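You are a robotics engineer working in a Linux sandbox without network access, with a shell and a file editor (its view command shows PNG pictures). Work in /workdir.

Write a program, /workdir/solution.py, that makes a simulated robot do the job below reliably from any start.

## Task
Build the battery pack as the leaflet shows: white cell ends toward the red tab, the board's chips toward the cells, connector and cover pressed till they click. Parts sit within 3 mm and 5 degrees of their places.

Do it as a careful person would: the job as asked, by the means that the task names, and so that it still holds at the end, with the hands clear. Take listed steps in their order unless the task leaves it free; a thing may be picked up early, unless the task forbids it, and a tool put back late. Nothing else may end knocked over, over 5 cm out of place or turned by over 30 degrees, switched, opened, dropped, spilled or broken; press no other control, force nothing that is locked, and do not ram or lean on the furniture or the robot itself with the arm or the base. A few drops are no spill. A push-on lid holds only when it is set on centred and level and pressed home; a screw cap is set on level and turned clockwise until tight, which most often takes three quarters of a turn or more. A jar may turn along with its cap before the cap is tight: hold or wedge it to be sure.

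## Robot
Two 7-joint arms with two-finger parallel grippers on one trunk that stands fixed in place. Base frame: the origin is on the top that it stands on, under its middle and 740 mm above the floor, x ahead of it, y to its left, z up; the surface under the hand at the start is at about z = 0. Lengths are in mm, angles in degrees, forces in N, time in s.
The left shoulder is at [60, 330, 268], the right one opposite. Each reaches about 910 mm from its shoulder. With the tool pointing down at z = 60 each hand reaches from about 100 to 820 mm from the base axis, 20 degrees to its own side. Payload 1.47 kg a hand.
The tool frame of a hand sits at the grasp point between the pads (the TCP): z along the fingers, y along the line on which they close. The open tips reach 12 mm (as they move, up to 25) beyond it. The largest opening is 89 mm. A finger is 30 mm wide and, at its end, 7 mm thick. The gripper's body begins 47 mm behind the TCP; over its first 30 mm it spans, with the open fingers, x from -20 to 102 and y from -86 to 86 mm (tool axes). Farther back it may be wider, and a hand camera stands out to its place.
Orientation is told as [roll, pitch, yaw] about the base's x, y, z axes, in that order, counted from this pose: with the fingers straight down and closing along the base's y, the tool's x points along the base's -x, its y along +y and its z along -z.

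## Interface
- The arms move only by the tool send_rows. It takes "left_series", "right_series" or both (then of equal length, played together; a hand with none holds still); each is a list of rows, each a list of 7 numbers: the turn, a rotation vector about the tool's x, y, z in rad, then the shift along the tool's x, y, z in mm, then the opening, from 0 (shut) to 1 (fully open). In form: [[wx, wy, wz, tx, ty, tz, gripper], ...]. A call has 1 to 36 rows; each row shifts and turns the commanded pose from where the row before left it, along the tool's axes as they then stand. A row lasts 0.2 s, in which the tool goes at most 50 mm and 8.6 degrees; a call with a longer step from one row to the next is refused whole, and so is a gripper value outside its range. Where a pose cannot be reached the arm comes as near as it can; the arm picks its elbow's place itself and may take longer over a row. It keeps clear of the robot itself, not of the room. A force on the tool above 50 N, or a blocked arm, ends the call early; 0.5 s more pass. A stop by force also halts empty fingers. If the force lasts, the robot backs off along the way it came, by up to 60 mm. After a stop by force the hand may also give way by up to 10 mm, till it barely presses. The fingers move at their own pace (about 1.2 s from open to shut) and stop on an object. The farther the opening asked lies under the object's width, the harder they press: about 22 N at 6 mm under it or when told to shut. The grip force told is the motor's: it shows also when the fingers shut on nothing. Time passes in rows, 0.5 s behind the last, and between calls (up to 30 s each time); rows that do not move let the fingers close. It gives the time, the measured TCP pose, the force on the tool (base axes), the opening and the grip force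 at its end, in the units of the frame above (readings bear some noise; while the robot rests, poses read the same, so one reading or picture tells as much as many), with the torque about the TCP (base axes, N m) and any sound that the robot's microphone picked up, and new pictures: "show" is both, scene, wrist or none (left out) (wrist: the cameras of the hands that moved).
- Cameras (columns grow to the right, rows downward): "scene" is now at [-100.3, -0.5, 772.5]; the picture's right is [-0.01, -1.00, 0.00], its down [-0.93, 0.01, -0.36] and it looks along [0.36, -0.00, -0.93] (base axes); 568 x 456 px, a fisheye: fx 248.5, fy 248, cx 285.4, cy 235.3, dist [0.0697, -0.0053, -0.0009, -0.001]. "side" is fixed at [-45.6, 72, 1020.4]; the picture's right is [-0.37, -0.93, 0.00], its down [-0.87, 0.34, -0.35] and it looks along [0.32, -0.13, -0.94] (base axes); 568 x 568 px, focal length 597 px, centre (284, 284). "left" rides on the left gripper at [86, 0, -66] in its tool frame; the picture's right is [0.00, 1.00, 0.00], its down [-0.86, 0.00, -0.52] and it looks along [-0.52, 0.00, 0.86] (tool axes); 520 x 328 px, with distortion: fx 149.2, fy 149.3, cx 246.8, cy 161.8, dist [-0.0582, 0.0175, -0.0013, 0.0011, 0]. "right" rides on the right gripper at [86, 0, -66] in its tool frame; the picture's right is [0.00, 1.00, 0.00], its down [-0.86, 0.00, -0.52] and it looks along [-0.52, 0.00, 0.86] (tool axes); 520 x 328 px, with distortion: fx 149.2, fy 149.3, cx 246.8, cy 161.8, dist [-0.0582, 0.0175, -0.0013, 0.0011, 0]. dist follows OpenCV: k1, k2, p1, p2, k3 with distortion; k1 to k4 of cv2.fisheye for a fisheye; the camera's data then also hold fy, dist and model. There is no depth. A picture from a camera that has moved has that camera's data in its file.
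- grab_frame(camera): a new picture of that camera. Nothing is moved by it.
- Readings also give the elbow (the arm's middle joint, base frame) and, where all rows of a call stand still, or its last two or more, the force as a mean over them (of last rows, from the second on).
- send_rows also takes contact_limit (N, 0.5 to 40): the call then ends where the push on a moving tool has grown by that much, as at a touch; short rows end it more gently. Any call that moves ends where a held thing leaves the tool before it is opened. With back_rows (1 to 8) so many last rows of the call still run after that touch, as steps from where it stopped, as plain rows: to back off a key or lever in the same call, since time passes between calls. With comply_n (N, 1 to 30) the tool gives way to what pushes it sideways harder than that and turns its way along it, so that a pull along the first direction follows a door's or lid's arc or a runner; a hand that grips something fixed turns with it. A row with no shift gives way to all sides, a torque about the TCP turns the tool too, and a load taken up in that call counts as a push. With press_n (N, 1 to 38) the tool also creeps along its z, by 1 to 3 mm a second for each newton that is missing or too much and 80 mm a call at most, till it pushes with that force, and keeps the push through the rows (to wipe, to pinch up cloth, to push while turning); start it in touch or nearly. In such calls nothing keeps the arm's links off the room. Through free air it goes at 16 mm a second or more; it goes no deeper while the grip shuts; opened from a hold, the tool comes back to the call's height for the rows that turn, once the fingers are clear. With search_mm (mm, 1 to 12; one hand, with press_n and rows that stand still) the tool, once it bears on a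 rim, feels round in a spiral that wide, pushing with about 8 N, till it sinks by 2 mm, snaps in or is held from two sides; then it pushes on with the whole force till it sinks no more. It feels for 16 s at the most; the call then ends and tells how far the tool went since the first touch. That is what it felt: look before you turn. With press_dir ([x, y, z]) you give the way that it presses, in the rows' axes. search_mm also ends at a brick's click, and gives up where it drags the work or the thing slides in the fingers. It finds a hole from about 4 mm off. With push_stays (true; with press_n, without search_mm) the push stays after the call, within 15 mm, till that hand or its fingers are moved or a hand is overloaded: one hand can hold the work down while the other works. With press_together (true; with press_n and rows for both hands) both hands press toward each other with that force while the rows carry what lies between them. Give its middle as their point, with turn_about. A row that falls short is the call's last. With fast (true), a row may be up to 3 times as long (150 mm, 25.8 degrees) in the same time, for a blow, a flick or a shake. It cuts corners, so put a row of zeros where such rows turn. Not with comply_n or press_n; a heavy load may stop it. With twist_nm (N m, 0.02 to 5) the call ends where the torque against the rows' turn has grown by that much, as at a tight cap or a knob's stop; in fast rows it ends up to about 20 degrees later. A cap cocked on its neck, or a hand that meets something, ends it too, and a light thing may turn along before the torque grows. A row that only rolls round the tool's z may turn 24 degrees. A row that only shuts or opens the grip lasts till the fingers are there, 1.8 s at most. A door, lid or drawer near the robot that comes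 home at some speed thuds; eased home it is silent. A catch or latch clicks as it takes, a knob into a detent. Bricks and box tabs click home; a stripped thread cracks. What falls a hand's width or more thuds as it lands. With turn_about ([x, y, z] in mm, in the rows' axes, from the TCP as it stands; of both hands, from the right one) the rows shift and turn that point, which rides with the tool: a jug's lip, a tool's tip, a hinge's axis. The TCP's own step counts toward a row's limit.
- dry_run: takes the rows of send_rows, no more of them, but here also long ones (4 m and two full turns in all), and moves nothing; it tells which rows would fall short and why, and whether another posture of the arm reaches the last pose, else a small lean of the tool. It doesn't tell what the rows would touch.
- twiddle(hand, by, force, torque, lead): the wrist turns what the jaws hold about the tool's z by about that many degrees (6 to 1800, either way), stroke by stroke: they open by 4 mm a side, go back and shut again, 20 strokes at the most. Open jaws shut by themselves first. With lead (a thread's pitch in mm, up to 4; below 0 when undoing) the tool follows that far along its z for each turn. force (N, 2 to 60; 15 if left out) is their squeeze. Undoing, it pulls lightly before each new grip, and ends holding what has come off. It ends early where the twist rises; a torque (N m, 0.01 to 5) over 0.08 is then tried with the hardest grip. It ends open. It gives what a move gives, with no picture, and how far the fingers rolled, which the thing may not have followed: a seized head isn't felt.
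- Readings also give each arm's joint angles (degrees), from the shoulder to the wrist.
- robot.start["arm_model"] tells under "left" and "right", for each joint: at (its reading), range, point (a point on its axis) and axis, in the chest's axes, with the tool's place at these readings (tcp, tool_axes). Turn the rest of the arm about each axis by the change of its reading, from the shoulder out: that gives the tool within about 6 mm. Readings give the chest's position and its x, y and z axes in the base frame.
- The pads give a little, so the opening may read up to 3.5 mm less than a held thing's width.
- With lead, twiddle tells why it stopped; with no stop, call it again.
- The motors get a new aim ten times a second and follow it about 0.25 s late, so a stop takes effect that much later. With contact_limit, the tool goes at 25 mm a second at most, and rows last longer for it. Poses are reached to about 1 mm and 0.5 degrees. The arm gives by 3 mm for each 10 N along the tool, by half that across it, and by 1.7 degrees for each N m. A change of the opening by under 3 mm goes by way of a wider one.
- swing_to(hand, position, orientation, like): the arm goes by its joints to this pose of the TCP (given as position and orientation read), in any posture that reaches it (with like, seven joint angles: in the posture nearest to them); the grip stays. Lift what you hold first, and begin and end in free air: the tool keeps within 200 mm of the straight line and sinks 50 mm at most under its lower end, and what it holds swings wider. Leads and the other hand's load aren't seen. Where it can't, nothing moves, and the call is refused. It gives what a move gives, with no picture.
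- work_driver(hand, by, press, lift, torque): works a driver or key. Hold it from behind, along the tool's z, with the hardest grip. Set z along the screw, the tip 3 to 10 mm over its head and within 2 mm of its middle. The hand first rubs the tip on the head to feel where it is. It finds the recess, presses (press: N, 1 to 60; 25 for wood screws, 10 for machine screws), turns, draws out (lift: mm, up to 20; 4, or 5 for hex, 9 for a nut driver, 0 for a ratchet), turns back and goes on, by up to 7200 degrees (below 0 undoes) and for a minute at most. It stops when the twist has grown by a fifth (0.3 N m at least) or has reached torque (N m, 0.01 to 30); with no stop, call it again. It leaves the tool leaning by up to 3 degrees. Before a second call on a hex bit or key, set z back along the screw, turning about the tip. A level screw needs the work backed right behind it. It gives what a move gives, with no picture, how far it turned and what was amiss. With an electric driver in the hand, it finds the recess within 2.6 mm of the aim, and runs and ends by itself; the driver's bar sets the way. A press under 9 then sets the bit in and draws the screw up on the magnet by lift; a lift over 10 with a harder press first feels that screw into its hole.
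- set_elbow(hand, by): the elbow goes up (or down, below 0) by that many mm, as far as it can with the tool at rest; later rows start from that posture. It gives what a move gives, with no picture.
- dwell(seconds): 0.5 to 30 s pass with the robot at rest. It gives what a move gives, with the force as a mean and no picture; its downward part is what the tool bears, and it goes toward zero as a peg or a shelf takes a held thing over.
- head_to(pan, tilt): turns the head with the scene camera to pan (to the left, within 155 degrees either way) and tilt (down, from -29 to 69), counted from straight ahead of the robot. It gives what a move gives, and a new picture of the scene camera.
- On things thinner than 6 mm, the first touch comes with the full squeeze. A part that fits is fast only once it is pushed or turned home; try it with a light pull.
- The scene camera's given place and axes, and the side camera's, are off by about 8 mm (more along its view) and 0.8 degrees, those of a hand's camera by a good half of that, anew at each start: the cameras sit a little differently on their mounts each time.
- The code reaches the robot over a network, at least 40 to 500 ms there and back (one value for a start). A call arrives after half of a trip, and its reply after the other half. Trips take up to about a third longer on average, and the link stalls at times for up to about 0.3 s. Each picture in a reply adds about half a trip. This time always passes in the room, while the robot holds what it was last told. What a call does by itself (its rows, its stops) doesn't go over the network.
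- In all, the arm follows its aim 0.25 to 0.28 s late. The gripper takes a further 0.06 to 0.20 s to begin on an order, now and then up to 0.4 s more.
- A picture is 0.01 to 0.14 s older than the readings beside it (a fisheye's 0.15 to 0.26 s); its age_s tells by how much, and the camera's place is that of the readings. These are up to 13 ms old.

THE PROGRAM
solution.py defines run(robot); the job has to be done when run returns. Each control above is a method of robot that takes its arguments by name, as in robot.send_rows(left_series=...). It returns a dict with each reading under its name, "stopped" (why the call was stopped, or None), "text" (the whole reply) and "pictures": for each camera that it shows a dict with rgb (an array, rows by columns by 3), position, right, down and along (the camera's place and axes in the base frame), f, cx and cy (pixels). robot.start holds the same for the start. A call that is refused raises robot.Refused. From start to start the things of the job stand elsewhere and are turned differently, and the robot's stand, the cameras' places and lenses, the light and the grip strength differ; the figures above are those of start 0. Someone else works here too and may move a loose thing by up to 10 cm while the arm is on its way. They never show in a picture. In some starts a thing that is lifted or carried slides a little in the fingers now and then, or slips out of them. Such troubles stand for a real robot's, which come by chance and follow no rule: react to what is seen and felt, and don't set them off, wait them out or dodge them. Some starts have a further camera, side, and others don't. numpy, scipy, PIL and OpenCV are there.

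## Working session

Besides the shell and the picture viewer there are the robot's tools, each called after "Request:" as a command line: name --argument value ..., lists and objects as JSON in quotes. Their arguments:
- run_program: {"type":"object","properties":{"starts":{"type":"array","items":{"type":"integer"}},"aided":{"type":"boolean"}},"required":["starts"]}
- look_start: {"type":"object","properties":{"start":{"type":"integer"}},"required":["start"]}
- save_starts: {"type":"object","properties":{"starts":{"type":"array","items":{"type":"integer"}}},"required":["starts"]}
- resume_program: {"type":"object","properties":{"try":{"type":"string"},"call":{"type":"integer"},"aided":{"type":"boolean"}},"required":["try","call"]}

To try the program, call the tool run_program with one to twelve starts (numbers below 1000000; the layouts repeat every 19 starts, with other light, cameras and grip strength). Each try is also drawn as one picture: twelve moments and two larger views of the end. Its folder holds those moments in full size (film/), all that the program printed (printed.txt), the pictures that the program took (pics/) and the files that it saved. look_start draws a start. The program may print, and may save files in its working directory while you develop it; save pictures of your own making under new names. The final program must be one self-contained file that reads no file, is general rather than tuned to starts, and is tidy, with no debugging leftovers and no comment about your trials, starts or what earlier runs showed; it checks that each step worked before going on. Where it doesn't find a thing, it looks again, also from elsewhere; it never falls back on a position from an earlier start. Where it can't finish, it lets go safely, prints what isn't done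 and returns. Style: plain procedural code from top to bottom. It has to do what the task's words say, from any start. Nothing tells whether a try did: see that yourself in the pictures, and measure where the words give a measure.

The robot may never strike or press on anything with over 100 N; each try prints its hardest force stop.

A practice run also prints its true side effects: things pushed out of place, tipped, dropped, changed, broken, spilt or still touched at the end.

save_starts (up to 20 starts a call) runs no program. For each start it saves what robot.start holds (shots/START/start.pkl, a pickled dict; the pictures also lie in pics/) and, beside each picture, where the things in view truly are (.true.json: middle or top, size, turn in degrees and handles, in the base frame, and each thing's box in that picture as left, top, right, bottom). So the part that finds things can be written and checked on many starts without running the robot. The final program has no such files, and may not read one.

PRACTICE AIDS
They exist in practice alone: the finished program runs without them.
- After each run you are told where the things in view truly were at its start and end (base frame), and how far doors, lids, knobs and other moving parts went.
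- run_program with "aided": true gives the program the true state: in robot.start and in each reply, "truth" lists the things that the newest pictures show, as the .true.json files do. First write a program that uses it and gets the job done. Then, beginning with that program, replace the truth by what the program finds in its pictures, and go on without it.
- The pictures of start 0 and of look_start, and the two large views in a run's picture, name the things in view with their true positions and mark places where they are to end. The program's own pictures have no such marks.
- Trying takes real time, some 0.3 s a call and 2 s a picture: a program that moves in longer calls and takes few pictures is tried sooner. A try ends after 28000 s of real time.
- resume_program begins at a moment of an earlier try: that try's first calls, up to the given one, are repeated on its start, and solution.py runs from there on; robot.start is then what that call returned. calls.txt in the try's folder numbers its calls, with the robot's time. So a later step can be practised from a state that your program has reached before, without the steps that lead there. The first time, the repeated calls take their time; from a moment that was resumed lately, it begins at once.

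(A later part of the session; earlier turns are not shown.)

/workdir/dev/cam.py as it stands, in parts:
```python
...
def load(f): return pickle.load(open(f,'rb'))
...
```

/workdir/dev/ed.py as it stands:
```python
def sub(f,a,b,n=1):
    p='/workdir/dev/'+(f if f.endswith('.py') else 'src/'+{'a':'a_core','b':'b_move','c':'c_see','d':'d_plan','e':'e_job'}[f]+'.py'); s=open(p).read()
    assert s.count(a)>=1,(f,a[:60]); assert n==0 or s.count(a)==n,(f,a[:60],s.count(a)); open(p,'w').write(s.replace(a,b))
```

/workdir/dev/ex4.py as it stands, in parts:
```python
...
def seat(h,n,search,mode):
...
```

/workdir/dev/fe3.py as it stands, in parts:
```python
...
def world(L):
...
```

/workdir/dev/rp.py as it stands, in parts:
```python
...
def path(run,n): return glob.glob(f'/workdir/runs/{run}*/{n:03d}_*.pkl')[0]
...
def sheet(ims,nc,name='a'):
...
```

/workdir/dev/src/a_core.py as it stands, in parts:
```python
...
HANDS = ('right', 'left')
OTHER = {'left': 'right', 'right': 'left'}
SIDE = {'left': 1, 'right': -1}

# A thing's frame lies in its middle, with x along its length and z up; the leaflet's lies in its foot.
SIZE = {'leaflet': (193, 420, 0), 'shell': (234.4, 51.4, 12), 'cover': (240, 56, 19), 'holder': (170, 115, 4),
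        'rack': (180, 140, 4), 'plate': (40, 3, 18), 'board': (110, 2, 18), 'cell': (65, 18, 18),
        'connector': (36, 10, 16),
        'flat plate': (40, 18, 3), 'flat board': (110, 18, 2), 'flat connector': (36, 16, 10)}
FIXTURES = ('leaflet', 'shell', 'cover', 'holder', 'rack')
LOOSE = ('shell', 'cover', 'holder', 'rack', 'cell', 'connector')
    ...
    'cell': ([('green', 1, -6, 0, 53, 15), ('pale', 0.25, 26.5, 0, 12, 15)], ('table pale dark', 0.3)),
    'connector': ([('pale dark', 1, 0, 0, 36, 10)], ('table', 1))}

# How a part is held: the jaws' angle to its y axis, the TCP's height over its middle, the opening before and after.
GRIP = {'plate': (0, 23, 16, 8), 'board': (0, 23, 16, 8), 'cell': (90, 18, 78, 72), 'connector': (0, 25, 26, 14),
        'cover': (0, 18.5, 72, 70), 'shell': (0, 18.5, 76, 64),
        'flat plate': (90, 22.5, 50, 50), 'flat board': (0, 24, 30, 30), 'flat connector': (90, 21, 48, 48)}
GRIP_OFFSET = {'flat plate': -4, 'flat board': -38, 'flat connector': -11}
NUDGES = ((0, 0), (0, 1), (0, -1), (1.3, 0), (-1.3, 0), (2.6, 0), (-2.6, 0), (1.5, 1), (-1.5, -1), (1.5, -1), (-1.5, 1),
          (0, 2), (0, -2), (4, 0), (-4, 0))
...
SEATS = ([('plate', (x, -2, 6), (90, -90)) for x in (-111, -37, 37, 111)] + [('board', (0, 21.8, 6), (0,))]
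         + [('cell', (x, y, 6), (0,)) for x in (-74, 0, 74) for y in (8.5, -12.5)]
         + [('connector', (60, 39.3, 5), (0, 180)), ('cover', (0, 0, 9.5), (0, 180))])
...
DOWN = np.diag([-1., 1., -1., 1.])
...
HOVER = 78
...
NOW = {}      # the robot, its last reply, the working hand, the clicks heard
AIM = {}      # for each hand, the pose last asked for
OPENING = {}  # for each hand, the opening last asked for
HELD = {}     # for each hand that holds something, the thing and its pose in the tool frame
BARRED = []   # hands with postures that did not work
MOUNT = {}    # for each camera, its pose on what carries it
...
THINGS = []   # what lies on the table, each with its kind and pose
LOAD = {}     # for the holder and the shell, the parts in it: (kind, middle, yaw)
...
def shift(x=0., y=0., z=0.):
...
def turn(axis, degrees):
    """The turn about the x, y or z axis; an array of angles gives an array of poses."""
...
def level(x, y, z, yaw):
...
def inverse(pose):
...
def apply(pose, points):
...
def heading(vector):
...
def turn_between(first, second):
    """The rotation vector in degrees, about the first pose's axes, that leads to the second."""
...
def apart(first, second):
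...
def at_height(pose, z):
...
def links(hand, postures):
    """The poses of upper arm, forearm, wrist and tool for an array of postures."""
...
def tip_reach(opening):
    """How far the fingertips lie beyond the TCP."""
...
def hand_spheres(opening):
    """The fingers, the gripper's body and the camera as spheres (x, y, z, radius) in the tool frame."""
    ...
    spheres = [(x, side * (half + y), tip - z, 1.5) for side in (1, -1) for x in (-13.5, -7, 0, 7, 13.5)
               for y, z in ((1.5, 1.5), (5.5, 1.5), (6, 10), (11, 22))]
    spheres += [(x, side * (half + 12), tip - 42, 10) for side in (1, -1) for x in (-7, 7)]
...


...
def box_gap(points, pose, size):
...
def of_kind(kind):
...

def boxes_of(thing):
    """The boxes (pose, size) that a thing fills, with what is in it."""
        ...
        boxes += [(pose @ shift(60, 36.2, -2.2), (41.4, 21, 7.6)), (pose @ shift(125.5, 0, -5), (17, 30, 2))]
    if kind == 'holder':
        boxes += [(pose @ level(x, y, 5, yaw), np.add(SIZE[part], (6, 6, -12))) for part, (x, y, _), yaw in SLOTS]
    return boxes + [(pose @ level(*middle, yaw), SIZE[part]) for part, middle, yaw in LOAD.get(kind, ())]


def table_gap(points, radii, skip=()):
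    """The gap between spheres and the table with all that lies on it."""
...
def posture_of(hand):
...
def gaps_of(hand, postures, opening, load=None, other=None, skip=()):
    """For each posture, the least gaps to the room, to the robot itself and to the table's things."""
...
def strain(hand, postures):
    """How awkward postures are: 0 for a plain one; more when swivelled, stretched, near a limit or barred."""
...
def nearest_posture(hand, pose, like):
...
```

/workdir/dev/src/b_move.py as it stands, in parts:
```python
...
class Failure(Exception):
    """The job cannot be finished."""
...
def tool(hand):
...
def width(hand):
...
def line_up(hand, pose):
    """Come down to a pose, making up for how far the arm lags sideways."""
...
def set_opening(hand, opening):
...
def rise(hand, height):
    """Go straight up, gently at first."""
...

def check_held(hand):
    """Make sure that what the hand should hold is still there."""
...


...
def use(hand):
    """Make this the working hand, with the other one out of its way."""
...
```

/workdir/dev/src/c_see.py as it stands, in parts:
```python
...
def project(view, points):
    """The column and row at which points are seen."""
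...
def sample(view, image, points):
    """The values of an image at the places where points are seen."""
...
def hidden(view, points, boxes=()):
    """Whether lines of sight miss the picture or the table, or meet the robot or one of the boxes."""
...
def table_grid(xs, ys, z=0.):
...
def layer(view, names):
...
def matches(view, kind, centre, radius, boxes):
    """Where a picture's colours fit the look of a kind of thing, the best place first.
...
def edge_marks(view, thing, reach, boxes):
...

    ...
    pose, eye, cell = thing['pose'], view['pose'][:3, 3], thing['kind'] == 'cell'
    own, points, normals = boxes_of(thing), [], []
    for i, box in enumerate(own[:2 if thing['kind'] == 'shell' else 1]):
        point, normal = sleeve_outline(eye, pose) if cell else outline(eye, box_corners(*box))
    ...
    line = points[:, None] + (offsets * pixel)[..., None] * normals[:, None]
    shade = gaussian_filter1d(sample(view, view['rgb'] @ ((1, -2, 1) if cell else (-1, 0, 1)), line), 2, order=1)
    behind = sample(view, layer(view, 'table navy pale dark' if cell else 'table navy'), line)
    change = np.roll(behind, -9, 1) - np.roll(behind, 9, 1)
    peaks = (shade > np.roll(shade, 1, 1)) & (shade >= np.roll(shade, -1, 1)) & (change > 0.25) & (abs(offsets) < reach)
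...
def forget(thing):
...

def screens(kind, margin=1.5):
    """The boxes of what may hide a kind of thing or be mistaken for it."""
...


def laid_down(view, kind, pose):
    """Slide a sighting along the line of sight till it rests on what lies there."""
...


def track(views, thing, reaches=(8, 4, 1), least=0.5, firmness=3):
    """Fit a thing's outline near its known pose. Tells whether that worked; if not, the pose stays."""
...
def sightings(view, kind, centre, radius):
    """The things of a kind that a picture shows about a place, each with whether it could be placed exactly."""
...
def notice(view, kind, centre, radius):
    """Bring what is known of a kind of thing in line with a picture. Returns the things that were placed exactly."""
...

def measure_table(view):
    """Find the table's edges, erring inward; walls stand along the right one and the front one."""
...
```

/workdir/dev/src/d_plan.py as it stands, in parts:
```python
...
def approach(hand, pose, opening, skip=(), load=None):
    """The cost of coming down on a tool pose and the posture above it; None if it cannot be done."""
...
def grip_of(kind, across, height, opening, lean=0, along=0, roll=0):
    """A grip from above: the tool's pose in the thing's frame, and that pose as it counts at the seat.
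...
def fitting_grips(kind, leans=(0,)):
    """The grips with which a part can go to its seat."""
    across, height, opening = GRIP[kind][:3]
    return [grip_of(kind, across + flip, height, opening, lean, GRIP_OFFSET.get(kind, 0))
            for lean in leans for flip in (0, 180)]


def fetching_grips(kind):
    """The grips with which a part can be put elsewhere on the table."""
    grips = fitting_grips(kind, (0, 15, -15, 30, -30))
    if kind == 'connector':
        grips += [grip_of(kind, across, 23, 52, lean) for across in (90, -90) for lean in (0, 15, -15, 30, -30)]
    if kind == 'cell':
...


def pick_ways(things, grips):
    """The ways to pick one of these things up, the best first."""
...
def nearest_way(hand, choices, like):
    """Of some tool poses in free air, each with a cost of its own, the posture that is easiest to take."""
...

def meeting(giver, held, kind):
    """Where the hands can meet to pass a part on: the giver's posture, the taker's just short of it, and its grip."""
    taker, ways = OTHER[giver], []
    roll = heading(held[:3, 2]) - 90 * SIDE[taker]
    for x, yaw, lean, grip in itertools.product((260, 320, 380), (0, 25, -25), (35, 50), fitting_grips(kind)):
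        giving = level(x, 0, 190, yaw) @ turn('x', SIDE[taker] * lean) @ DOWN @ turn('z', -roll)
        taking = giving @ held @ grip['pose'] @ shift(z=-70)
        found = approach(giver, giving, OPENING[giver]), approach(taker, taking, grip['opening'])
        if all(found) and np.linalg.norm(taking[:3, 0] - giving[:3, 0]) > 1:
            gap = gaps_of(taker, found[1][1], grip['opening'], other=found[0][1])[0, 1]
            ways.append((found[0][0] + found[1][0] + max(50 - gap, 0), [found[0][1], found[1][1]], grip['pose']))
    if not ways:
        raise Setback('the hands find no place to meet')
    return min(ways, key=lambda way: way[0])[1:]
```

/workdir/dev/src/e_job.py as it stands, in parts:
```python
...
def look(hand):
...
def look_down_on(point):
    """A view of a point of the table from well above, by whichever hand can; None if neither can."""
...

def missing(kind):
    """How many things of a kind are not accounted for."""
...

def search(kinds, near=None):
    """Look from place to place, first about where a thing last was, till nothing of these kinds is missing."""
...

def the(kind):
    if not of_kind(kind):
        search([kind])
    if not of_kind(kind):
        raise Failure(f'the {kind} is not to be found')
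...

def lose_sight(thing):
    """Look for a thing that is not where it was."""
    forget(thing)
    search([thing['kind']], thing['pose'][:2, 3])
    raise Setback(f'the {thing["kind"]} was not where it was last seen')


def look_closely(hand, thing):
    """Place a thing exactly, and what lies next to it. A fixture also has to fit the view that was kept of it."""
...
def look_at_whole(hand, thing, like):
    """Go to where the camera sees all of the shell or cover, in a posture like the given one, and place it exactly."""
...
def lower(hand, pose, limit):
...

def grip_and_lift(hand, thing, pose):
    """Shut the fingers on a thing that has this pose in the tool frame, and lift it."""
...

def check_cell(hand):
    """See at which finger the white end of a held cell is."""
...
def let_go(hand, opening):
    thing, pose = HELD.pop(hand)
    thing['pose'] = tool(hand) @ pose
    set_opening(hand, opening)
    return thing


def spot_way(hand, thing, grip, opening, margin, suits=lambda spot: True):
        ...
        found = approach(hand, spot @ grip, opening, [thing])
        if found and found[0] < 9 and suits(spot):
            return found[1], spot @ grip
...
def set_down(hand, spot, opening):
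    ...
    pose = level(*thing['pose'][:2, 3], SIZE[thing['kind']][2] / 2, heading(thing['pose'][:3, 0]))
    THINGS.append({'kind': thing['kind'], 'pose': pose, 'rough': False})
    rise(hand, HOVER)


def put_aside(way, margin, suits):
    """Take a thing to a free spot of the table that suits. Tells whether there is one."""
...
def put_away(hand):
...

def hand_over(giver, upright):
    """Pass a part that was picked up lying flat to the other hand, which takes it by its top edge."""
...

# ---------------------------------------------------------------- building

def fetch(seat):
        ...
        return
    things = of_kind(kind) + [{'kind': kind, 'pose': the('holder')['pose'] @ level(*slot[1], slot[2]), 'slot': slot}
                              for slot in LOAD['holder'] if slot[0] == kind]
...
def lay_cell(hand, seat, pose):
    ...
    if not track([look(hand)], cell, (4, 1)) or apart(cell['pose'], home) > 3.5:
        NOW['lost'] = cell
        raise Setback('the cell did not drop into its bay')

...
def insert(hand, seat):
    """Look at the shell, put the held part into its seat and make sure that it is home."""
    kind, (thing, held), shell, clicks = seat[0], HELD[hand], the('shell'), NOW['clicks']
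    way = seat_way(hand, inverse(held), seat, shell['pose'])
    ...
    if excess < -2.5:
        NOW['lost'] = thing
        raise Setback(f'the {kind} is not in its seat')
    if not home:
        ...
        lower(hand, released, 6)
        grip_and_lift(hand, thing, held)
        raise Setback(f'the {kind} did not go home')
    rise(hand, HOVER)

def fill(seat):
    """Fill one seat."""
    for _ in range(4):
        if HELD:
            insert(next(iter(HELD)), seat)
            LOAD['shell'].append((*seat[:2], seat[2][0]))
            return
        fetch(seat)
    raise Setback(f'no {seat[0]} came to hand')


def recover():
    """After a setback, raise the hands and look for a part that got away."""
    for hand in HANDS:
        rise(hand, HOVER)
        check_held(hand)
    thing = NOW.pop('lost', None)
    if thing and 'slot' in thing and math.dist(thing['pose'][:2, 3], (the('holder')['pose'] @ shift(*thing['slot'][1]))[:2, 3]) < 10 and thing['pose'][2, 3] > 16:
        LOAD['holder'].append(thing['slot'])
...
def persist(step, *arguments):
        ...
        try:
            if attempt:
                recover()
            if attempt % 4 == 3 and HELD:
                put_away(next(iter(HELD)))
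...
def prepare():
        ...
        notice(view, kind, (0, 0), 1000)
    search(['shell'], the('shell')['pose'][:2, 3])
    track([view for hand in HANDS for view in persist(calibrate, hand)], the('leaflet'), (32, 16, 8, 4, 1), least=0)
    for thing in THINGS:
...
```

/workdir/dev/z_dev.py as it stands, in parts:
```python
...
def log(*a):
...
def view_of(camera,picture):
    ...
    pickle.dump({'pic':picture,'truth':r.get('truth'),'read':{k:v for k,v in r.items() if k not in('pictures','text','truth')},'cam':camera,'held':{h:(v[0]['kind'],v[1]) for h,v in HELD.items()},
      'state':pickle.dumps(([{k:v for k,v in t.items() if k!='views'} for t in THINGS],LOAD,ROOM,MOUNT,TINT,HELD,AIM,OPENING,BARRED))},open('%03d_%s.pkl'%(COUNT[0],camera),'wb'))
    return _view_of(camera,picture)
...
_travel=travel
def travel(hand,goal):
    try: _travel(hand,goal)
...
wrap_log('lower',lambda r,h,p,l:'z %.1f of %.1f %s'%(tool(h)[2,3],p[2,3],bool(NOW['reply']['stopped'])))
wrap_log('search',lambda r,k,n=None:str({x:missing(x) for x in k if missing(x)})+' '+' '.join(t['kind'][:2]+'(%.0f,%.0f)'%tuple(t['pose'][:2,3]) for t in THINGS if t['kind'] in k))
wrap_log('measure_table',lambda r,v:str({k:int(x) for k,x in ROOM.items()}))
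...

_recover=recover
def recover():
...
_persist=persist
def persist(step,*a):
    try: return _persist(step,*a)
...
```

Request:
resume_program --try "023_start106" --call 232 --aided true

```text
start 106: the program ran to its end; ended at 622 s after 99 calls; force stops 0; side effects: none; picture: runs/025_start106/film.png
truly, at the start (base frame, mm): battery shell middle [173.0, 133.0, 6.0], turned -69.0 degrees; battery cell middle [552.0, 280.0, 9.0], turned 62.0 degrees; battery cell middle [383.0, -184.0, 9.0], turned -98.0 degrees; battery cell middle [360.0, 153.0, 13.0], turned -69.0 degrees; battery cell middle [246.0, -153.0, 9.0], turned -117.0 degrees; battery cell middle [366.0, 300.0, 9.0], turned 33.0 degrees; battery cell middle [294.0, -11.0, 9.0], turned -90.0 degrees; contact plate middle [366.0, -333.0, 13.0], turned -90.0 degrees; contact plate middle [366.0, -373.0, 13.0], turned -90.0 degrees; contact plate middle [367.0, -413.0, 13.0], turned -90.0 degrees; contact plate middle [367.0, -453.0, 13.0], turned -90.0 degrees; protection board middle [431.0, -392.0, 13.0], turned -90.0 degrees; connector block middle [139.0, -169.0, 8.0], turned 165.0 degrees; battery cover middle [472.0, -110.0, 10.0], turned -92.0 degrees; ribbed cell holder middle [370.0, 152.0, 4.0], turned -90.0 degrees; leaflet middle [624.0, -123.0, 133.0], turned -89.0 degrees
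truly, at the end (base frame, mm): battery shell middle [229.0, 49.0, 6.0], turned -99.0 degrees; battery cell middle [552.0, 280.0, 9.0], turned 62.0 degrees; battery cell middle [383.0, -184.0, 9.0], turned -98.0 degrees; battery cell middle [360.0, 153.0, 13.0], turned -69.0 degrees; battery cell middle [246.0, -153.0, 9.0], turned -117.0 degrees; battery cell middle [366.0, 300.0, 9.0], turned 33.0 degrees; battery cell middle [294.0, -11.0, 9.0], turned -90.0 degrees; contact plate middle [226.0, 95.0, 17.0], turned -100.0 degrees; contact plate middle [237.0, 168.0, 16.0], turned -99.0 degrees; protection board middle [366.0, -61.0, 1.0], turned 54.0 degrees; connector block middle [139.0, -169.0, 8.0], turned 165.0 degrees; battery cover middle [472.0, -110.0, 10.0], turned -92.0 degrees; ribbed cell holder middle [370.0, 152.0, 4.0], turned -90.0 degrees; leaflet middle [624.0, -123.0, 133.0], turned -89.0 degrees; slotted plate holder middle [391.0, -392.0, 5.0], turned -90.0 degrees
```

```bash
cd /workdir/dev; export OMP_NUM_THREADS=1; grep -v "  fit \|lower\|move err" ../runs/025_start106/log.txt | sed "s/'size[^]]*], //; s/'//g; s/  */ /g" | cut -c1-130 | head -40
```

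```text
 482.3 F 5 0 25.2 25.0 [-2.4, -1.5, 5.4]
 485.0 closed 0 0.0 21.9 [-1.5, -1.2, 4.9] 26.2
 486.4 STOP stopped in row 4 (right hand): the held thing left the tool; the commanded pose is now the measured one
 487.5 up 0.0 31.4 {centre: [356.0, -56.0, 1.0], yaw: 55.0, tilt: 90, foot_top_z: [0.0, 2.0]}
 503.6 F 10 0 25.2 25.2 [-3.5, -3.0, 11.0]
 506.2 closed 0 0.2 21.9 [-3.5, 0.0, 11.4] 26.0
 507.7 STOP stopped in row 4 (right hand): the held thing left the tool; the commanded pose is now the measured one
 508.8 up 0.2 30.7 {centre: [361.0, -58.0, 1.0], yaw: 55.0, tilt: 90, foot_top_z: [0.0, 2.0]}
 525.0 F 20 0 25.2 25.0 [-5.1, -7.1, 20.5]
 527.6 closed 0 0.0 9.6 [-4.8, -2.5, 19.9] 25.9
 529.4 STOP stopped in row 4 (right hand): the held thing left the tool; the commanded pose is now the measured one
 530.4 up 0.0 29.2 {centre: [363.0, -58.0, 1.0], yaw: 55.0, tilt: 90, foot_top_z: [0.0, 2.0]}
 546.5 F 10 0 25.2 25.2 [-2.8, -4.6, 10.2]
 548.5 closed 14 15.6 4.4 [-2.5, -1.7, 10.9] 26.5
 549.8 STOP stopped in row 3 (right hand): the held thing left the tool; the commanded pose is now the measured one
 550.8 up 14.0 27.2 {centre: [365.0, -59.0, 1.0], yaw: 54.0, tilt: 90, foot_top_z: [0.0, 2.0]}
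 566.9 F 5 0 25.2 25.1 [-0.8, -2.1, 6.7]
 569.0 closed 14 15.2 3.5 [-1.4, 0.1, 4.7] 26.7
 570.3 STOP stopped in row 3 (right hand): the held thing left the tool; the commanded pose is now the measured one
 571.4 up 14.0 28.8 {centre: [366.0, -59.0, 1.0], yaw: 54.0, tilt: 90, foot_top_z: [0.0, 2.0]}
 587.8 F 10 15 28.257690672733265 28.3 [-3.8, -2.6, 11.0]
 590.2 closed 0 18.3 27.9 [-3.7, -0.6, 8.5] 28.4
 592.8 up 18.3 39.5 {centre: [366.0, -60.0, 12.0], yaw: 54.0, tilt: 89, foot_top_z: [11.0, 13.0]}
 610.2 F 4 30 29.457814771583415 29.3 [-1.9, -1.4, 5.0]
 612.7 closed 0 18.0 27.9 [0.8, -1.1, 4.8] 29.4
 615.4 up 18.0 44.4 {centre: [366.0, -60.0, 16.0], yaw: 54.0, tilt: 90, foot_top_z: [15.0, 17.0]}
```

```bash
cd /workdir/dev; export OMP_NUM_THREADS=1; cat > t8.py <<'E'
from rp import *
ims=[]
for run in ('019_start106','019_start96','019_start102','017_start94','016_start60','017_start103'):
    L=[l for l in open(f'/workdir/runs/{run}/log.txt') if re.search(r'fit #\d+ connector',l)]
    best=[]
    for l in L:
        n=int(re.search(r'#(\d+)',l)[1]); p=np.array([float(x) for x in re.search(r'\((\S+) (\S+) (\S+)\|',l).groups()]); d=load(path(run,n)); best.append((np.linalg.norm(p-d['pic']['position']),n,p))
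    for _,n,p in sorted(best,key=lambda b:b[0])[:2]:
        d=load(path(run,n)); c=d['pic']; P=shift(*c['position']); P[:3,:3]=np.array([c['right'],c['down'],c['along']]).T
        x,y=project({'pose':P,'lens':c},p).astype(int); im=np.pad(c['rgb'],((40,40),(40,40),(0,0)))[y:y+80,x:x+80]; ims.append(cv2.resize(im,None,fx=3.2,fy=3.2,interpolation=cv2.INTER_CUBIC))
sheet(ims,6)
E
python3 t8.py
```

```text
(no output)
```

View /workdir/tmp/a.png

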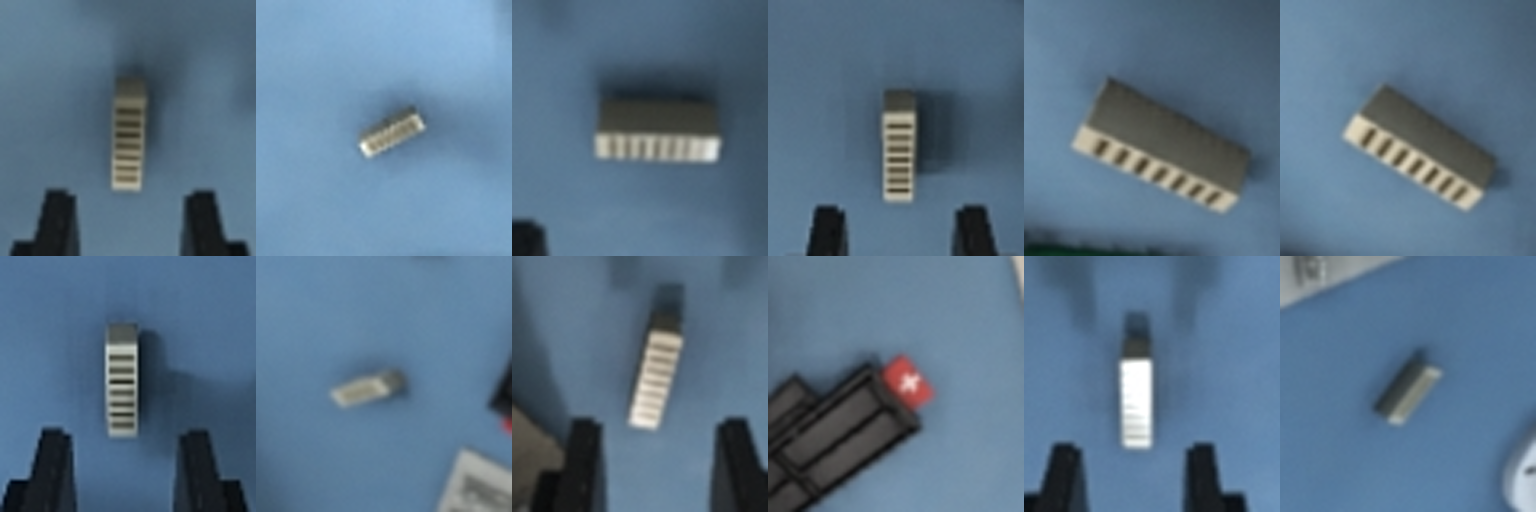

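```bash
cd /workdir/dev; export OMP_NUM_THREADS=1; cp -r src /workdir/tmp/src_0230; python3 - <<'E'
from ed import sub
import re
def cut(f,a,b,new):
    p='/workdir/dev/src/'+{'a':'a_core','b':'b_move','c':'c_see','d':'d_plan','e':'e_job'}[f]+'.py'; s=open(p).read()
    i=s.index(a); j=s.index(b,i) if b else len(s); open(p,'w').write(s[:i]+new+s[j:])
# ---- core
sub('a',"""# A thing's frame lies in its middle, with x along its length and z up; the leaflet's lies in its foot.
""","""# A thing's frame lies in its middle, with x along its length and z up; the leaflet's lies in its foot.
# A flat part lies on its broad side; of a stray one it is not known how it lies.
""")
sub('a',"""        'connector': (36, 10, 16),
        'flat plate': (40, 18, 3), 'flat board': (110, 18, 2), 'flat connector': (36, 16, 10)}
""","""        'connector': (36, 10, 16), 'flat plate': (40, 18, 3), 'flat board': (110, 18, 2),
        'flat connector': (36, 16, 10), 'stray plate': (40, 18, 18), 'stray board': (110, 18, 18),
        'stray connector': (36, 16, 16), 'label': (110, 40, 1)}
""")
sub('a',"""    'connector': ([('pale dark', 1, 0, 0, 36, 10)], ('table', 1))}
""","""    'connector': ([('pale dark', 1, 0, 0, 36, 10)], ('table', 1)),
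    'flat connector': ([('pale dark', 1, 0, 0, 36, 16)], ('table', 1)),
    'stray connector': ([('pale', 1, 0, 0, 32, 10)], ('table dark green navy', 1)),
    'plate': ([('pale', 1, 0, 0, 40, 3)], ('table', 1)),
    'flat plate': ([('pale', 1, 0, 0, 40, 18)], ('table', 1)),
    'stray plate': ([('pale', 0.7, 0, 0, 36, 3), ('pale', 0.3, 0, 0, 40, 18)], ('table dark green navy', 1)),
    'board': ([('navy dark', 1, 0, 0, 110, 2)], ('table', 1)),
    'flat board': ([('navy dark', 1, 0, 0, 110, 18)], ('table', 1)),
    'stray board': ([('navy', 0.7, 0, 0, 106, 3), ('navy', 0.3, 0, 0, 110, 18)], ('table dark green pale', 1))}

# The mix of red, green and blue that rises outward across a part's outline, and the colours beyond it.
EDGES = {'cell': ((1, -2, 1), 'table navy pale dark'), 'board': ((1, 1, -1), 'table')}
""")
sub('a',"""        'cover': (0, 18.5, 72, 70), 'shell': (0, 18.5, 76, 64),
        'flat plate': (90, 22.5, 50, 50), 'flat board': (0, 24, 30, 30), 'flat connector': (90, 21, 48, 48)}
GRIP_OFFSET = {'flat plate': -4, 'flat board': -38, 'flat connector': -11}
""","""        'cover': (0, 18.5, 72, 70), 'shell': (0, 18.5, 76, 64)}

# How a part that fell is pinched with the fingers' corners: the jaws' angle to its y axis, and the place along it.
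PINCH = {'plate': (90, 0), 'board': (0, 48), 'connector': (90, 0)}
""")
sub('a',"""BARRED = []   #""","""LOST = {}     # for each kind, the thing that last got away, where it was last known
BARRED = []   #""")
sub('a',"""for y, z in ((1.5, 1.5), (5.5, 1.5), (6, 10), (11, 22))]""","""for y, z in ((1.5, 1.5), (5.5, 1.5), (1.5, 6), (6, 10), (11, 22))]""")
sub('a',"""def boxes_of(thing):""","""def part_of(thing):
    \"\"\"A thing's kind, however it lies.\"\"\"
    return thing['kind'].split()[-1]


def boxes_of(thing):""")
sub('a',"""    if kind == 'holder':
""","""    if kind == 'cover':
        boxes += [(pose @ shift(z=9), SIZE['label'])]
    if kind == 'holder':
""")
# ---- move
cut('b',"def check_held(hand):","def travel(",'''def breadth(thing, pose):
    """How wide a thing is between the jaws, if it has this pose in the tool frame."""
    return np.abs(pose[1, :3]) @ SIZE[thing['kind']]


def check_held(hand):
    """Make sure that what the hand should hold is still there."""
    if hand in HELD and width(hand) < max(breadth(*HELD[hand]) - 6, 0.7):
        thing, pose = HELD.pop(hand)
        LOST[part_of(thing)] = {**thing, 'pose': tool(hand) @ pose}
        raise Setback(f'the {part_of(thing)} slipped from the hand')


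''')
# ---- see
sub('c',"""    shade = gaussian_filter1d(sample(view, view['rgb'] @ ((1, -2, 1) if cell else (-1, 0, 1)), line), 2, order=1)
    behind = sample(view, layer(view, 'table navy pale dark' if cell else 'table navy'), line)
""","""    mix, beyond = EDGES.get(part_of(thing), ((-1, 0, 1), 'table navy'))
    shade = gaussian_filter1d(sample(view, view['rgb'] @ mix, line), 2, order=1)
    behind = sample(view, layer(view, beyond), line)
""")
sub('c',"own[:2 if thing['kind'] == 'shell' else 1]","own[:2 if thing['kind'] == 'shell' else 1]")
sub('c',"    own, points, normals = boxes_of(thing), [], []\n","    own, points, normals = [box for box in boxes_of(thing) if box[1] is not SIZE['label']], [], []\n")
cut('c',"def screens(kind","def laid_down(",'''def screens(kind):
    """The boxes of what may hide a kind of thing or be mistaken for it."""
    others = [thing for thing in THINGS if thing['kind'] != kind or kind == 'plate']
    boxes = [box for thing in others for box in boxes_of(thing)]
    if kind in ('cell', 'stray board'):
        boxes = [box for thing in others for box in boxes_of(thing)
                 if thing['kind'] == 'leaflet' or box[1] is SIZE[kind.split()[-1]]]
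    elif kind.startswith('stray'):
        boxes = [box for box in boxes if box[1] is not SIZE['shell'] and box[1] is not SIZE['cover']]
    return [(pose, np.add(size, 3)) for pose, size in boxes]


''')
sub('c',"kind or kind == 'plate']","kind]")
sub('c',"def measure_table(view):",'''def changes(before, after, slot):
    """Where two like pictures of the holder differ outside an emptied slot, the largest patch first."""
    grid = table_grid(range(-115, 116), range(-90, 91), 7)
    images, seen = [], True
    for view in (before, after):
        points = apply(view['holder'], grid)
        images.append(np.log(np.stack([sample(view, view['rgb'][..., i], points) for i in range(3)], -1) + 8))
        seen &= ~hidden(view, points, [(view['holder'] @ level(*slot[1], slot[2]), np.add(SIZE[slot[0]], 4))])
    change = cv2.GaussianBlur(images[1] - images[0], (0, 0), 1.2)
    changed = (seen & (np.abs(change - np.median(change, (0, 1))).max(-1) > 0.08)).astype(np.uint8)
    changed = cv2.morphologyEx(changed, cv2.MORPH_OPEN, np.ones((4, 4), np.uint8))
    count, labels = cv2.connectedComponents(cv2.dilate(changed, np.ones((3, 3), np.uint8)))
    patches = sorted((grid[(labels == i) & (changed > 0), :2] for i in range(1, count)), key=len, reverse=True)
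    return [after['holder'] @ level(*patch.mean(0), 0, heading(np.linalg.eigh(np.cov(patch.T))[1][:, 1]))
            for patch in patches if len(patch) > 90]


def marks_on(view, pose, length):
    """How strongly the brightness varies along a line."""
    line = apply(pose, table_grid(np.arange(-length / 2, length / 2, 0.5), (-1, 0, 1)))
    light = np.log(sample(view, view['rgb'].mean(-1), line).mean(1) + 8)
    return np.std(light - gaussian_filter1d(light, length / 4))


def measure_table(view):''')
# ---- plan
sub('d',"""    return [grip_of(kind, across + flip, height, opening, lean, GRIP_OFFSET.get(kind, 0))
            for lean in leans for flip in (0, 180)]
""","""    return [grip_of(kind, across + flip, height, opening, lean) for lean in leans for flip in (0, 180)]


def pinches(kind, across, along, lean=30, spare=14):
    \"\"\"Grips with the corners of the leaning fingers, down at the level on which a part lies.

    Each tells the turn about the part's length that sets it upright with its top away from the hand.
    \"\"\"
    gap = SIZE[kind][0 if across else 1] if spare else 0
    corner = shift(along) @ turn('y', lean) @ DOWN @ shift(math.copysign(15, lean), 0, -tip_reach(gap))
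    return [{'pose': shift(z=-SIZE[kind][2] / 2 - 0.5) @ turn('z', angle) @ corner @ turn('z', flip), 'upright': angle,
             'opening': gap + spare, 'shut': gap - 8, 'cost': flip / 90}
            for angle in (across, across - 180) for flip in (0, 180)]


def low_way(kind, pose, grips, heights, later):
    \"\"\"The lowest way to bring the fingers to a stray part such that they stay clear after a later shift and closing.\"\"\"
    for height in heights:
        thing = {'kind': kind, 'pose': at_height(pose, height + SIZE[kind][2] / 2)}
        for way in pick_ways([thing], grips):
            spheres, tool_pose = hand_spheres(max(way['grip']['shut'], 0)), thing['pose'] @ way['grip']['pose']
            ahead = pose[:3, 0] * np.sign((pose - tool_pose)[:3, 3] @ pose[:3, 0])
            if table_gap(apply(tool_pose, spheres[:, :3]) + later * ahead, spheres[:, 3]).min() > -0.9:
                return {**way, 'ahead': ahead}
    return None
""")
sub('d',"""    grips = fitting_grips(kind, (0, 15, -15, 30, -30))
    if kind == 'connector':
""","""    if kind not in GRIP:
        return pinches(kind, 90, 0) * (kind != 'flat board') + pinches(kind, 0, 0)
    grips = fitting_grips(kind, (0, 15, -15, 30, -30))
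    if kind in ('connector', 'plate'):
""")
cut('d',"def meeting(giver",None,'''def meeting(giver, held, kind):
    """Where the hands can meet to pass a part on: the giver's posture, the taker's just short of it, and its grip."""
    taker, ways = OTHER[giver], []
    for x, yaw, flip, roll in itertools.product((300, 360), (0, 20, -20), (0, 180), (45, -45, 60, -60)):
        part = level(x, 0, 170, yaw + flip) @ turn('x', roll)
        giving = part @ inverse(held)
        if SIDE[giver] * part[1, 2] > 0 or SIDE[giver] * giving[1, 2] > 0:
            continue
        given = approach(giver, giving, OPENING[giver])
        for grip in fitting_grips(kind) if given else ():
            taking = approach(taker, part @ grip['pose'] @ shift(z=-70), grip['opening'])
            near = nearest_posture(taker, part @ grip['pose'], taking[1]) if taking else None
            if near is not None and np.abs(near - taking[1]).max() < 35:
                gap = gaps_of(taker, near, grip['opening'], other=given[1])[0, :2].min()
                ways += [(given[0] + taking[0] + max(30 - gap, 0), (given[1], taking[1]), grip['pose'])] * (gap > 8)
    if not ways:
        raise Setback('the hands find no place to meet')
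    return min(ways, key=lambda way: way[0])[1:]
''')
sub('d',"* (gap > 8)","* int(gap > 8)")
# ---- job
cut('e',"def missing(kind):","def the(kind):",'''def missing(kind, exact=True):
    """How many things of a kind are not accounted for, or not placed exactly."""
    count = sum(part_of(thing) == kind and not (exact and thing['rough']) for thing in THINGS)
    count += sum(part_of(thing) == kind for thing, _ in HELD.values())
    count += sum(part[0] == kind for load in LOAD.values() for part in load)
    return max(sum(seat[0] == kind for seat in SEATS), 1) - count


def places_to_look(kind=None):
    """Points that cover the table between them, first those about where a thing of this kind got away."""
    points = [(400, -80), (380, -350), (150, -440), (120, -130), (120, 130), (150, 440), (400, 350), (400, 80)]
    if kind not in LOST:
        return points
    near = LOST[kind]['pose'][:2, 3]
    points.sort(key=lambda point: math.dist(point, near))
    return [near + offset for offset in ((0, 0), (-80, 0), (0, 100), (0, -100))] + points


def search(kinds):
    """Look from place to place till nothing of these kinds is missing."""
    for point in places_to_look(kinds[0] if len(kinds) == 1 else None):
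        wanted = [kind for kind in kinds if missing(kind) > 0]
        view = look_down_on(point) if wanted else None
        for kind in wanted if view else ():
            notice(view, kind, point, 250)


''')
cut('e',"def lose_sight(thing):","def look_closely(",'''def lose_sight(thing):
    """Give up the place of a thing that is not there."""
    forget(thing)
    LOST[part_of(thing)] = thing
    raise Setback(f'the {part_of(thing)} is not where it was last seen')


''')
cut('e',"def grip_and_lift(","def check_cell(",'''def grip_and_lift(hand, thing, pose, shut=0):
    """Shut the fingers on a thing that has this pose in the tool frame, and lift it."""
    opening = OPENING[hand]
    set_opening(hand, shut)
    if not max(breadth(thing, pose) - 6, 0.7) < width(hand) < breadth(thing, pose) + 4:
        set_opening(hand, opening)
        raise Setback(f'the fingers did not shut on the {part_of(thing)}')
    forget(thing)
    LOAD['holder'] = [slot for slot in LOAD['holder'] if slot is not thing.get('slot')]
    HELD[hand] = thing, pose
    rise(hand, HOVER)
    check_held(hand)


def reach_over(way):
    use(way['hand'])
    set_opening(way['hand'], way['grip']['opening'])
    if way['thing']['kind'] == 'cover':
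        look_at_whole(way['hand'], way['thing'], way['above'])
    travel(way['hand'], way['above'])


def reach_down(way):
    pose = way['thing']['pose'] @ way['grip']['pose']
    line_up(way['hand'], shift(z=21) @ pose)
    if lower(way['hand'], pose, 6) > 3:
        BARRED.append((way['hand'], way['above']))
        raise Setback(f'the fingers did not get down to the {part_of(way["thing"])}')


def pick(way, held_as):
    """Look at a thing from close by, grip it and lift it."""
    hand, thing, grip, before = way['hand'], way['thing'], way['grip'], way['thing']['pose']
    reach_over(way)
    if 'slot' in thing:
        view = look_closely(hand, the('holder'))
        view['holder'] = the('holder')['pose']
        thing['pose'] = view['holder'] @ level(*thing['slot'][1], thing['slot'][2])
        thing.setdefault('origin', (way, view))
    else:
        look_closely(hand, thing)
    if apart(before, thing['pose']) > 12 or np.linalg.norm(turn_between(before, thing['pose'])) > 15:
        raise Setback(f'the {part_of(thing)} lies otherwise than it seemed')
    if approach(hand, thing['pose'] @ grip['pose'], grip['opening'], [thing]) is None:
        raise Setback(f'there is no room for the fingers at the {part_of(thing)}')
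    reach_down(way)
    grip_and_lift(hand, thing, inverse(grip[held_as]), grip.get('shut', 0))


''')
sub('e',"""    thing, pose = HELD.pop(hand)
    thing['pose'] = tool(hand) @ pose
    set_opening(hand, opening)
    return thing
""","""    thing, pose = HELD.pop(hand)
    LOST[part_of(thing)] = {'kind': thing['kind'], 'pose': tool(hand) @ pose, 'upright': thing.get('upright')}
    set_opening(hand, opening)
    return LOST[part_of(thing)]
""")
sub('e',"""    THINGS.append({'kind': thing['kind'], 'pose': pose, 'rough': False})
""","""    if not thing['kind'].startswith('stray'):
        THINGS.append({**thing, 'pose': pose, 'rough': False})
""")
sub('e',"found[0] < 9 and suits","found[0] < 12 and suits")
cut('e',"def hand_over(giver","# ---------------------------------------------------------------- building",'''# ---------------------------------------------------------------- getting a fallen part back

def hand_over(giver):
    """Pass a part that was picked up lying flat to the other hand, which takes it by its top edge."""
    taker, (thing, held) = OTHER[giver], HELD[giver]
    kind, held = part_of(thing), held @ turn('x', thing['upright'] or math.copysign(90, held[2, 1]) * -1)
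    postures, grip = meeting(giver, held, kind)
    use(giver)
    set_opening(taker, GRIP[kind][2])
    for hand, posture in zip((giver, taker), postures):
        travel(hand, posture)
    pose = tool(giver) @ held @ grip
    for back in (30, 20):
        AIM[taker] = tool(taker)
        move(taker, pose @ shift(z=-back))
    AIM[taker], free = tool(taker), taker
    if lower(taker, pose, 5) < 3:
        set_opening(taker, 0)
        del HELD[giver]
        HELD[taker], free = ({'kind': kind}, inverse(grip)), giver
        set_opening(giver, width(giver) + 12)
    move(free, AIM[free] @ shift(z=-60), step=8)
    use(OTHER[free])
    check_held(OTHER[free])
    if free == taker:
        put_away(giver)
        raise Setback(f'the other hand did not get to the {kind}')


def pick_flat(thing):
    """Pinch a part that lies flat so that it can be handed over; failing that, put it where there is room."""
    across, along = PINCH[part_of(thing)]
    grips = [grip for grip in pinches(thing['kind'], across, along)
             if not across or thing['upright'] in (None, grip['upright'])]
    for way in pick_ways([thing], grips)[:1]:
        return pick(way, 'pose')
    if not any(put_aside(way, 45) for way in pick_ways([thing], fetching_grips(thing['kind']))[:2]):
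        lose_sight(thing)


def look_from(pose, yaws):
    """A close view of a small part, from whichever of these sides a hand can take it; None if there is none."""
    choices = [(0, at_height(pose, HOVER) @ turn('z', yaw) @ DOWN @ shift(-30)) for yaw in yaws]
    for hand in (NOW['hand'], OTHER[NOW['hand']]):
        posture = nearest_way(hand, choices, posture_of(hand))
        if posture is not None:
            use(hand)
            set_opening(hand, max(OPENING[hand], 40))
            travel(hand, posture)
            return look(hand)
    return None


def top_side(view, thing):
    """The turn about its length that sets a flat part upright, by its chips or contacts; None if either will do."""
    if thing['kind'] == 'flat board':
        return -90 if marks_on(view, thing['pose'] @ shift(0, 3, 1), 90) > 0.12 else 90
    if thing['kind'] == 'flat connector':
        views = {side: look_from(thing['pose'], [-side]) for side in (90, -90)}
        marks = {side: marks_on(view, thing['pose'] @ shift(y=-side / 11), 28) if view else 0.05
                 for side, view in views.items()}
        return max(marks, key=marks.get)
    return None


def inspect(kind, pose):
    """Look along a stray part on the table to see whether it stands or lies, and where. Tells whether it is there."""
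    view = look_from(pose, (0, 180)) or look_from(pose, (45, 135, 225, 315))
    for stance in ('flat ' + kind, kind) if view else ():
        for thing, fitted in sightings(view, stance, pose[:2, 3], 30):
            if fitted and track([view], thing, (2, 1), 0.7, 0):
                thing['pose'] = pointing_like(thing['pose'], pose)
                THINGS.append(thing)
                thing['upright'] = top_side(view, thing)
                return True
    return False


def pointing_like(pose, other):
    return pose if pose[:3, 0] @ other[:3, 0] > 0 else pose @ turn('z', 180)


def lift_off(kind, pose):
    """Try to take a stray part off what it lies on and put it on the open table. Tells whether that was done.

    A board that leaves the fingers no room is pushed along, so that its end sticks out.
    """
    stray, board = 'stray ' + kind, kind == 'board'
    way = low_way(stray, pose, pinches(stray, *PINCH[kind], spare=18), (0, 4) if board else (0, 4, 10.5, 12.5, 19), 0)
    push = low_way(stray, pose, pinches(stray, 0, 64, -15, 0), (0.8, 4.8, 11), 42) if board and not way else None
    with contextlib.suppress(Setback):
        if way or push:
            reach_over(way or push)
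            reach_down(way or push)
        if push:
            move(push['hand'], shift(*42 * push['ahead']) @ AIM[push['hand']], step=4, contact_limit=5)
        if way:
            grip_and_lift(way['hand'], way['thing'], inverse(way['grip']['pose']), way['grip']['shut'])
    for hand in HANDS:
        rise(hand, HOVER)
    if not HELD:
        return False
    put_away(way['hand'])
    return True


def strays_on_holder(lost):
    """Where a plate may lie on the holder, by a picture like the one from before it was drawn from its slot."""
    way, before = lost['origin']
    pose = the('holder')['pose'] @ inverse(before['holder']) @ before['carrier']
    posture = nearest_way(way['hand'], [(0, pose)], way['above'])
    reach_over({**way, 'above': way['above'] if posture is None else posture})
    after = look_closely(way['hand'], the('holder'))
    after['holder'] = the('holder')['pose']
    return changes(before, after, lost['slot'])


def retrieve(kind):
    """Get back a small part that is missing: from its slot, from what it fell on, or by finding it on the table."""
    lost, stray = LOST[kind], 'stray ' + kind
    in_slot = 'origin' in lost and math.dist(lost['pose'][:2, 3], lost['origin'][0]['thing']['pose'][:2, 3]) < 20
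    for attempt, (aside, count) in enumerate(((0, 1), (0, 1), (5, 1), (-5, 4), (0, 1), (8, 1), (-8, 12), (3, 12))):
        if in_slot and attempt % 3 == 0:
            with contextlib.suppress(Setback):
                return pick(lost['origin'][0], 'seated')
            rise(NOW['hand'], HOVER)
        if kind == 'plate' and 'origin' in lost and (in_slot or attempt > 2):
            if any(lift_off(kind, pose @ shift(y=aside)) for pose in strays_on_holder(lost)[attempt // 6:][:1]):
                return None
        for point in places_to_look(kind)[:count]:
            view = look_down_on(point)
            for _, pose, _ in matches(view, stray, point, 250, screens(stray))[:2] if view else ():
                pose = pointing_like(pose, lost['pose'])
                if any(box_gap(pose[:3, 3], *boxes_of(thing)[0]) < 6 for thing in THINGS if thing['kind'] in FIXTURES):
                    found = lift_off(kind, laid_down(view, 'flat ' + kind, pose) @ shift(y=aside))
                else:
                    found = inspect(kind, pose)
                if found:
                    return None
    raise Failure(f'the {kind} that got away cannot be had back')


''')
sub('e',"def put_aside(way, margin, suits):","def put_aside(way, margin, suits=lambda spot: True):")
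sub('e',"""    things = of_kind(kind) + [{""","""    if kind in PINCH and kind in LOST and missing(kind, exact=False) > 0:
        return retrieve(kind)
    if missing(kind, exact=False) > 0:
        search([kind])
    for thing in of_kind('flat ' + kind):
        return pick_flat(thing)
    things = of_kind(kind) + [{""")
sub('e',"""        search([kind])
        raise Setback(f'no {kind} is at hand')""","""        raise Setback(f'no {kind} is to be found')""")
sub('e',"        NOW['lost'] = cell\n","")
sub('e',"        NOW['lost'] = thing\n","")
cut('e',"def fill(seat):","def persist(",'''def fill(seat):
    """Fill one seat."""
    for _ in range(8):
        hand = next(iter(HELD), None)
        if hand is None:
            fetch(seat)
        elif HELD[hand][0]['kind'] == seat[0]:
            insert(hand, seat)
            LOAD['shell'].append((*seat[:2], seat[2][0]))
            return
        elif HELD[hand][0].get('passing'):
            hand_over(hand)
        else:
            put_away(hand)
    raise Setback(f'no {seat[0]} came to hand')


''')
sub('e',"""    for way in pick_ways([thing], grips)[:1]:
        return pick(way, 'pose')
""","""    for way in pick_ways([thing], grips)[:1]:
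        pick(way, 'pose')
        return hand_over(way['hand'])
""")
sub('e',"""        elif HELD[hand][0].get('passing'):
            hand_over(hand)
""","")
sub('e',"""            if attempt:
                recover()
""","""            for hand in HANDS if attempt else ():
                rise(hand, HOVER)
                check_held(hand)
""")
sub('e',"""    search(['shell'], the('shell')['pose'][:2, 3])
""","""    LOST['shell'] = the('shell')
    search(['shell'])
""")
sub('e',"""    grip_and_lift(hand, thing, held)
        raise""","""    grip_and_lift(hand, {'kind': kind}, held)
        raise""")
sub('e',"""    kind, (thing, held), shell, clicks = seat[0], HELD[hand], the('shell'), NOW['clicks']""","""    kind, held, shell, clicks = seat[0], HELD[hand][1], the('shell'), NOW['clicks']""")
sub('e',"""thing['upright'] or math.copysign(90, held[2, 1]) * -1)""","""thing['upright'] or math.copysign(90, held[2, 1]))""")
s=open('z_dev.py').read()
s=s[:s.index('_recover=recover')]+'''wrap_log('inspect',lambda r,k,p:'%s %s -> %s'%(k,pp(p),[(t['kind'],pp(t['pose']),t.get('upright')) for t in THINGS[-1:] if r]))
wrap_log('lift_off',lambda r,k,p:'%s %s %s'%(k,pp(p),r))
wrap_log('changes',lambda r,a,b,s:' '.join(pp(inverse(b['holder'])@p) for p in r))
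wrap_log('marks_on',lambda r,v,p,l:'%.3f'%r)
wrap_log('meeting',lambda r,g,h,k:'%s %s %s'%(g,*r[0]))
pre_log('reach_down',lambda w:'%s %s'%(w['thing']['kind'],pp(w['thing']['pose'])))
pre_log('retrieve',lambda k:k+' '+pp(LOST[k]['pose']))
'''
s=s.replace("lambda r,k,n=None:","lambda r,k:").replace("if k!='views'}","if k not in('views','origin')}").replace("TINT,HELD,AIM","TINT,{h:({k:v for k,v in t.items() if k not in('views','origin')},p) for h,(t,p) in HELD.items()},AIM")
open('z_dev.py','w').write(s)
E
cat > h1.py <<'E'
from fe3 import *
for L in (7,2,13):
  world(L)
  for kind in PINCH:
    for giver in HANDS:
      o=''
      for g in pinches('flat '+kind,*PINCH[kind]):
       for up in ((90,-90) if kind=='board' else (None,)):
        held=inverse(g['pose']); s=up or math.copysign(90,held[2,1]); assert up or s==g['upright'],(s,g['upright']); held=held@turn('x',s); OPENING[giver]=g['shut']
        t=time.time()
        try: q,gr=meeting(giver,held,kind)
        except Setback: o+=' none'; continue
        A=links(giver,q[0])[0,3]; B=A@held@gr; qb=nearest_posture(OTHER[giver],B,q[1])
        o+=' [%.0f %.0f|%d %d %d]'%(strain(giver,q[0][None])[0],strain(OTHER[giver],q[1][None])[0],*gaps_of(OTHER[giver],qb,16,other=q[0])[0,:2],gaps_of(giver,q[0],16)[0,0])
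      print(L,kind,giver[0],o,'%.1fs'%(time.time()-t))
E
python3 h1.py
```

```text
Traceback (most recent call last):
  File "/workdir/dev/h1.py", line 9, in <module>
    held=inverse(g['pose']); s=up or math.copysign(90,held[2,1]); assert up or s==g['upright'],(s,g['upright']); held=held@turn('x',s); OPENING[giver]=g['shut']
                                                                         ^^^^^^^^^^^^^^^^^^^^^
AssertionError: (-90.0, 90)
```

```bash
cd /workdir/dev; export OMP_NUM_THREADS=1; python3 - <<'E'
from ed import sub
sub('e',"def hand_over(giver):","def hand_over(giver, upright):")
sub('e',"turn('x', thing['upright'] or math.copysign(90, held[2, 1]))","turn('x', upright)")
sub('e',"return hand_over(way['hand'])","return hand_over(way['hand'], thing['upright'] or way['grip']['upright'])")
sub('h1.py',"s=up or math.copysign(90,held[2,1]); assert up or s==g['upright'],(s,g['upright']);","s=up or g['upright'];")
E
python3 h1.py
```

```text
7 plate r  [6 3|40 32 131] [6 2|75 32 80] [6 3|40 32 131] [6 2|75 32 80] 0.6s
7 plate l  [4 3|44 32 22] [6 2|60 32 87] [4 3|44 32 22] [6 2|60 32 87] 0.7s
7 board r  [3 3|40 35 170] [4 2|53 35 15] [3 3|40 35 139] [3 3|40 35 16] [4 2|53 35 15] [3 3|40 35 170] [3 3|40 35 16] [3 3|40 35 139] 0.7s
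7 board l  [4 2|50 35 90] [3 3|36 35 170] [3 2|50 35 19] [3 3|36 35 170] [3 3|36 35 170] [4 2|50 35 90] [3 3|36 35 170] [3 2|50 35 19] 0.2s
7 connector r  [6 3|40 31 129] [6 2|75 31 79] [6 3|40 31 129] [6 2|75 31 79] 0.5s
7 connector l  [4 3|45 31 22] [6 3|36 31 129] [4 3|45 31 22] [6 3|36 31 129] 0.5s
2 plate r  [4 3|176 32 45] [4 3|176 32 45] [4 3|176 32 45] [4 3|176 32 45] 0.6s
2 plate l  [4 3|181 32 148] [4 3|181 32 126] [4 3|181 32 148] [4 3|181 32 126] 0.8s
2 board r  [3 3|166 35 227] [4 2|180 35 59] [3 3|166 35 183] [2 3|176 35 62] [4 2|180 35 59] [3 3|166 35 227] [2 3|176 35 62] [3 3|166 35 183] 0.6s
2 board l  [4 2|183 35 215] [3 3|169 35 300] [2 3|181 35 62] [3 3|169 35 300] [3 3|169 35 300] [4 2|183 35 215] [3 3|169 35 300] [2 3|181 35 62] 0.6s
2 connector r  [4 3|177 31 46] [4 3|177 31 46] [4 3|177 31 46] [4 3|177 31 46] 0.6s
2 connector l  [4 3|182 31 147] [4 3|182 31 126] [4 3|182 31 147] [4 3|182 31 126] 0.6s
13 plate r  [5 3|133 32 100] [5 3|133 32 90] [5 3|133 32 100] [5 3|133 32 90] 0.6s
13 plate l  [6 3|86 32 219] [5 2|88 32 149] [6 3|86 32 219] [5 2|88 32 149] 0.6s
13 board r  [3 3|125 35 59] [5 3|133 35 45] [3 3|125 35 15] [2 3|133 35 21] [5 3|133 35 45] [3 3|125 35 59] [2 3|133 35 21] [3 3|125 35 15] 0.6s
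13 board l  [4 2|85 35 166] [3 3|86 35 259] [2 2|72 35 26] [3 3|86 35 259] [3 3|86 35 259] [4 2|85 35 166] [3 3|86 35 259] [2 2|72 35 26] 0.6s
13 connector r  [5 3|134 31 100] [4 3|134 31 89] [5 3|134 31 100] [4 3|134 31 89] 0.7s
13 connector l  [6 3|90 31 218] [5 2|88 31 148] [6 3|90 31 218] [5 2|88 31 148] 0.7s
```

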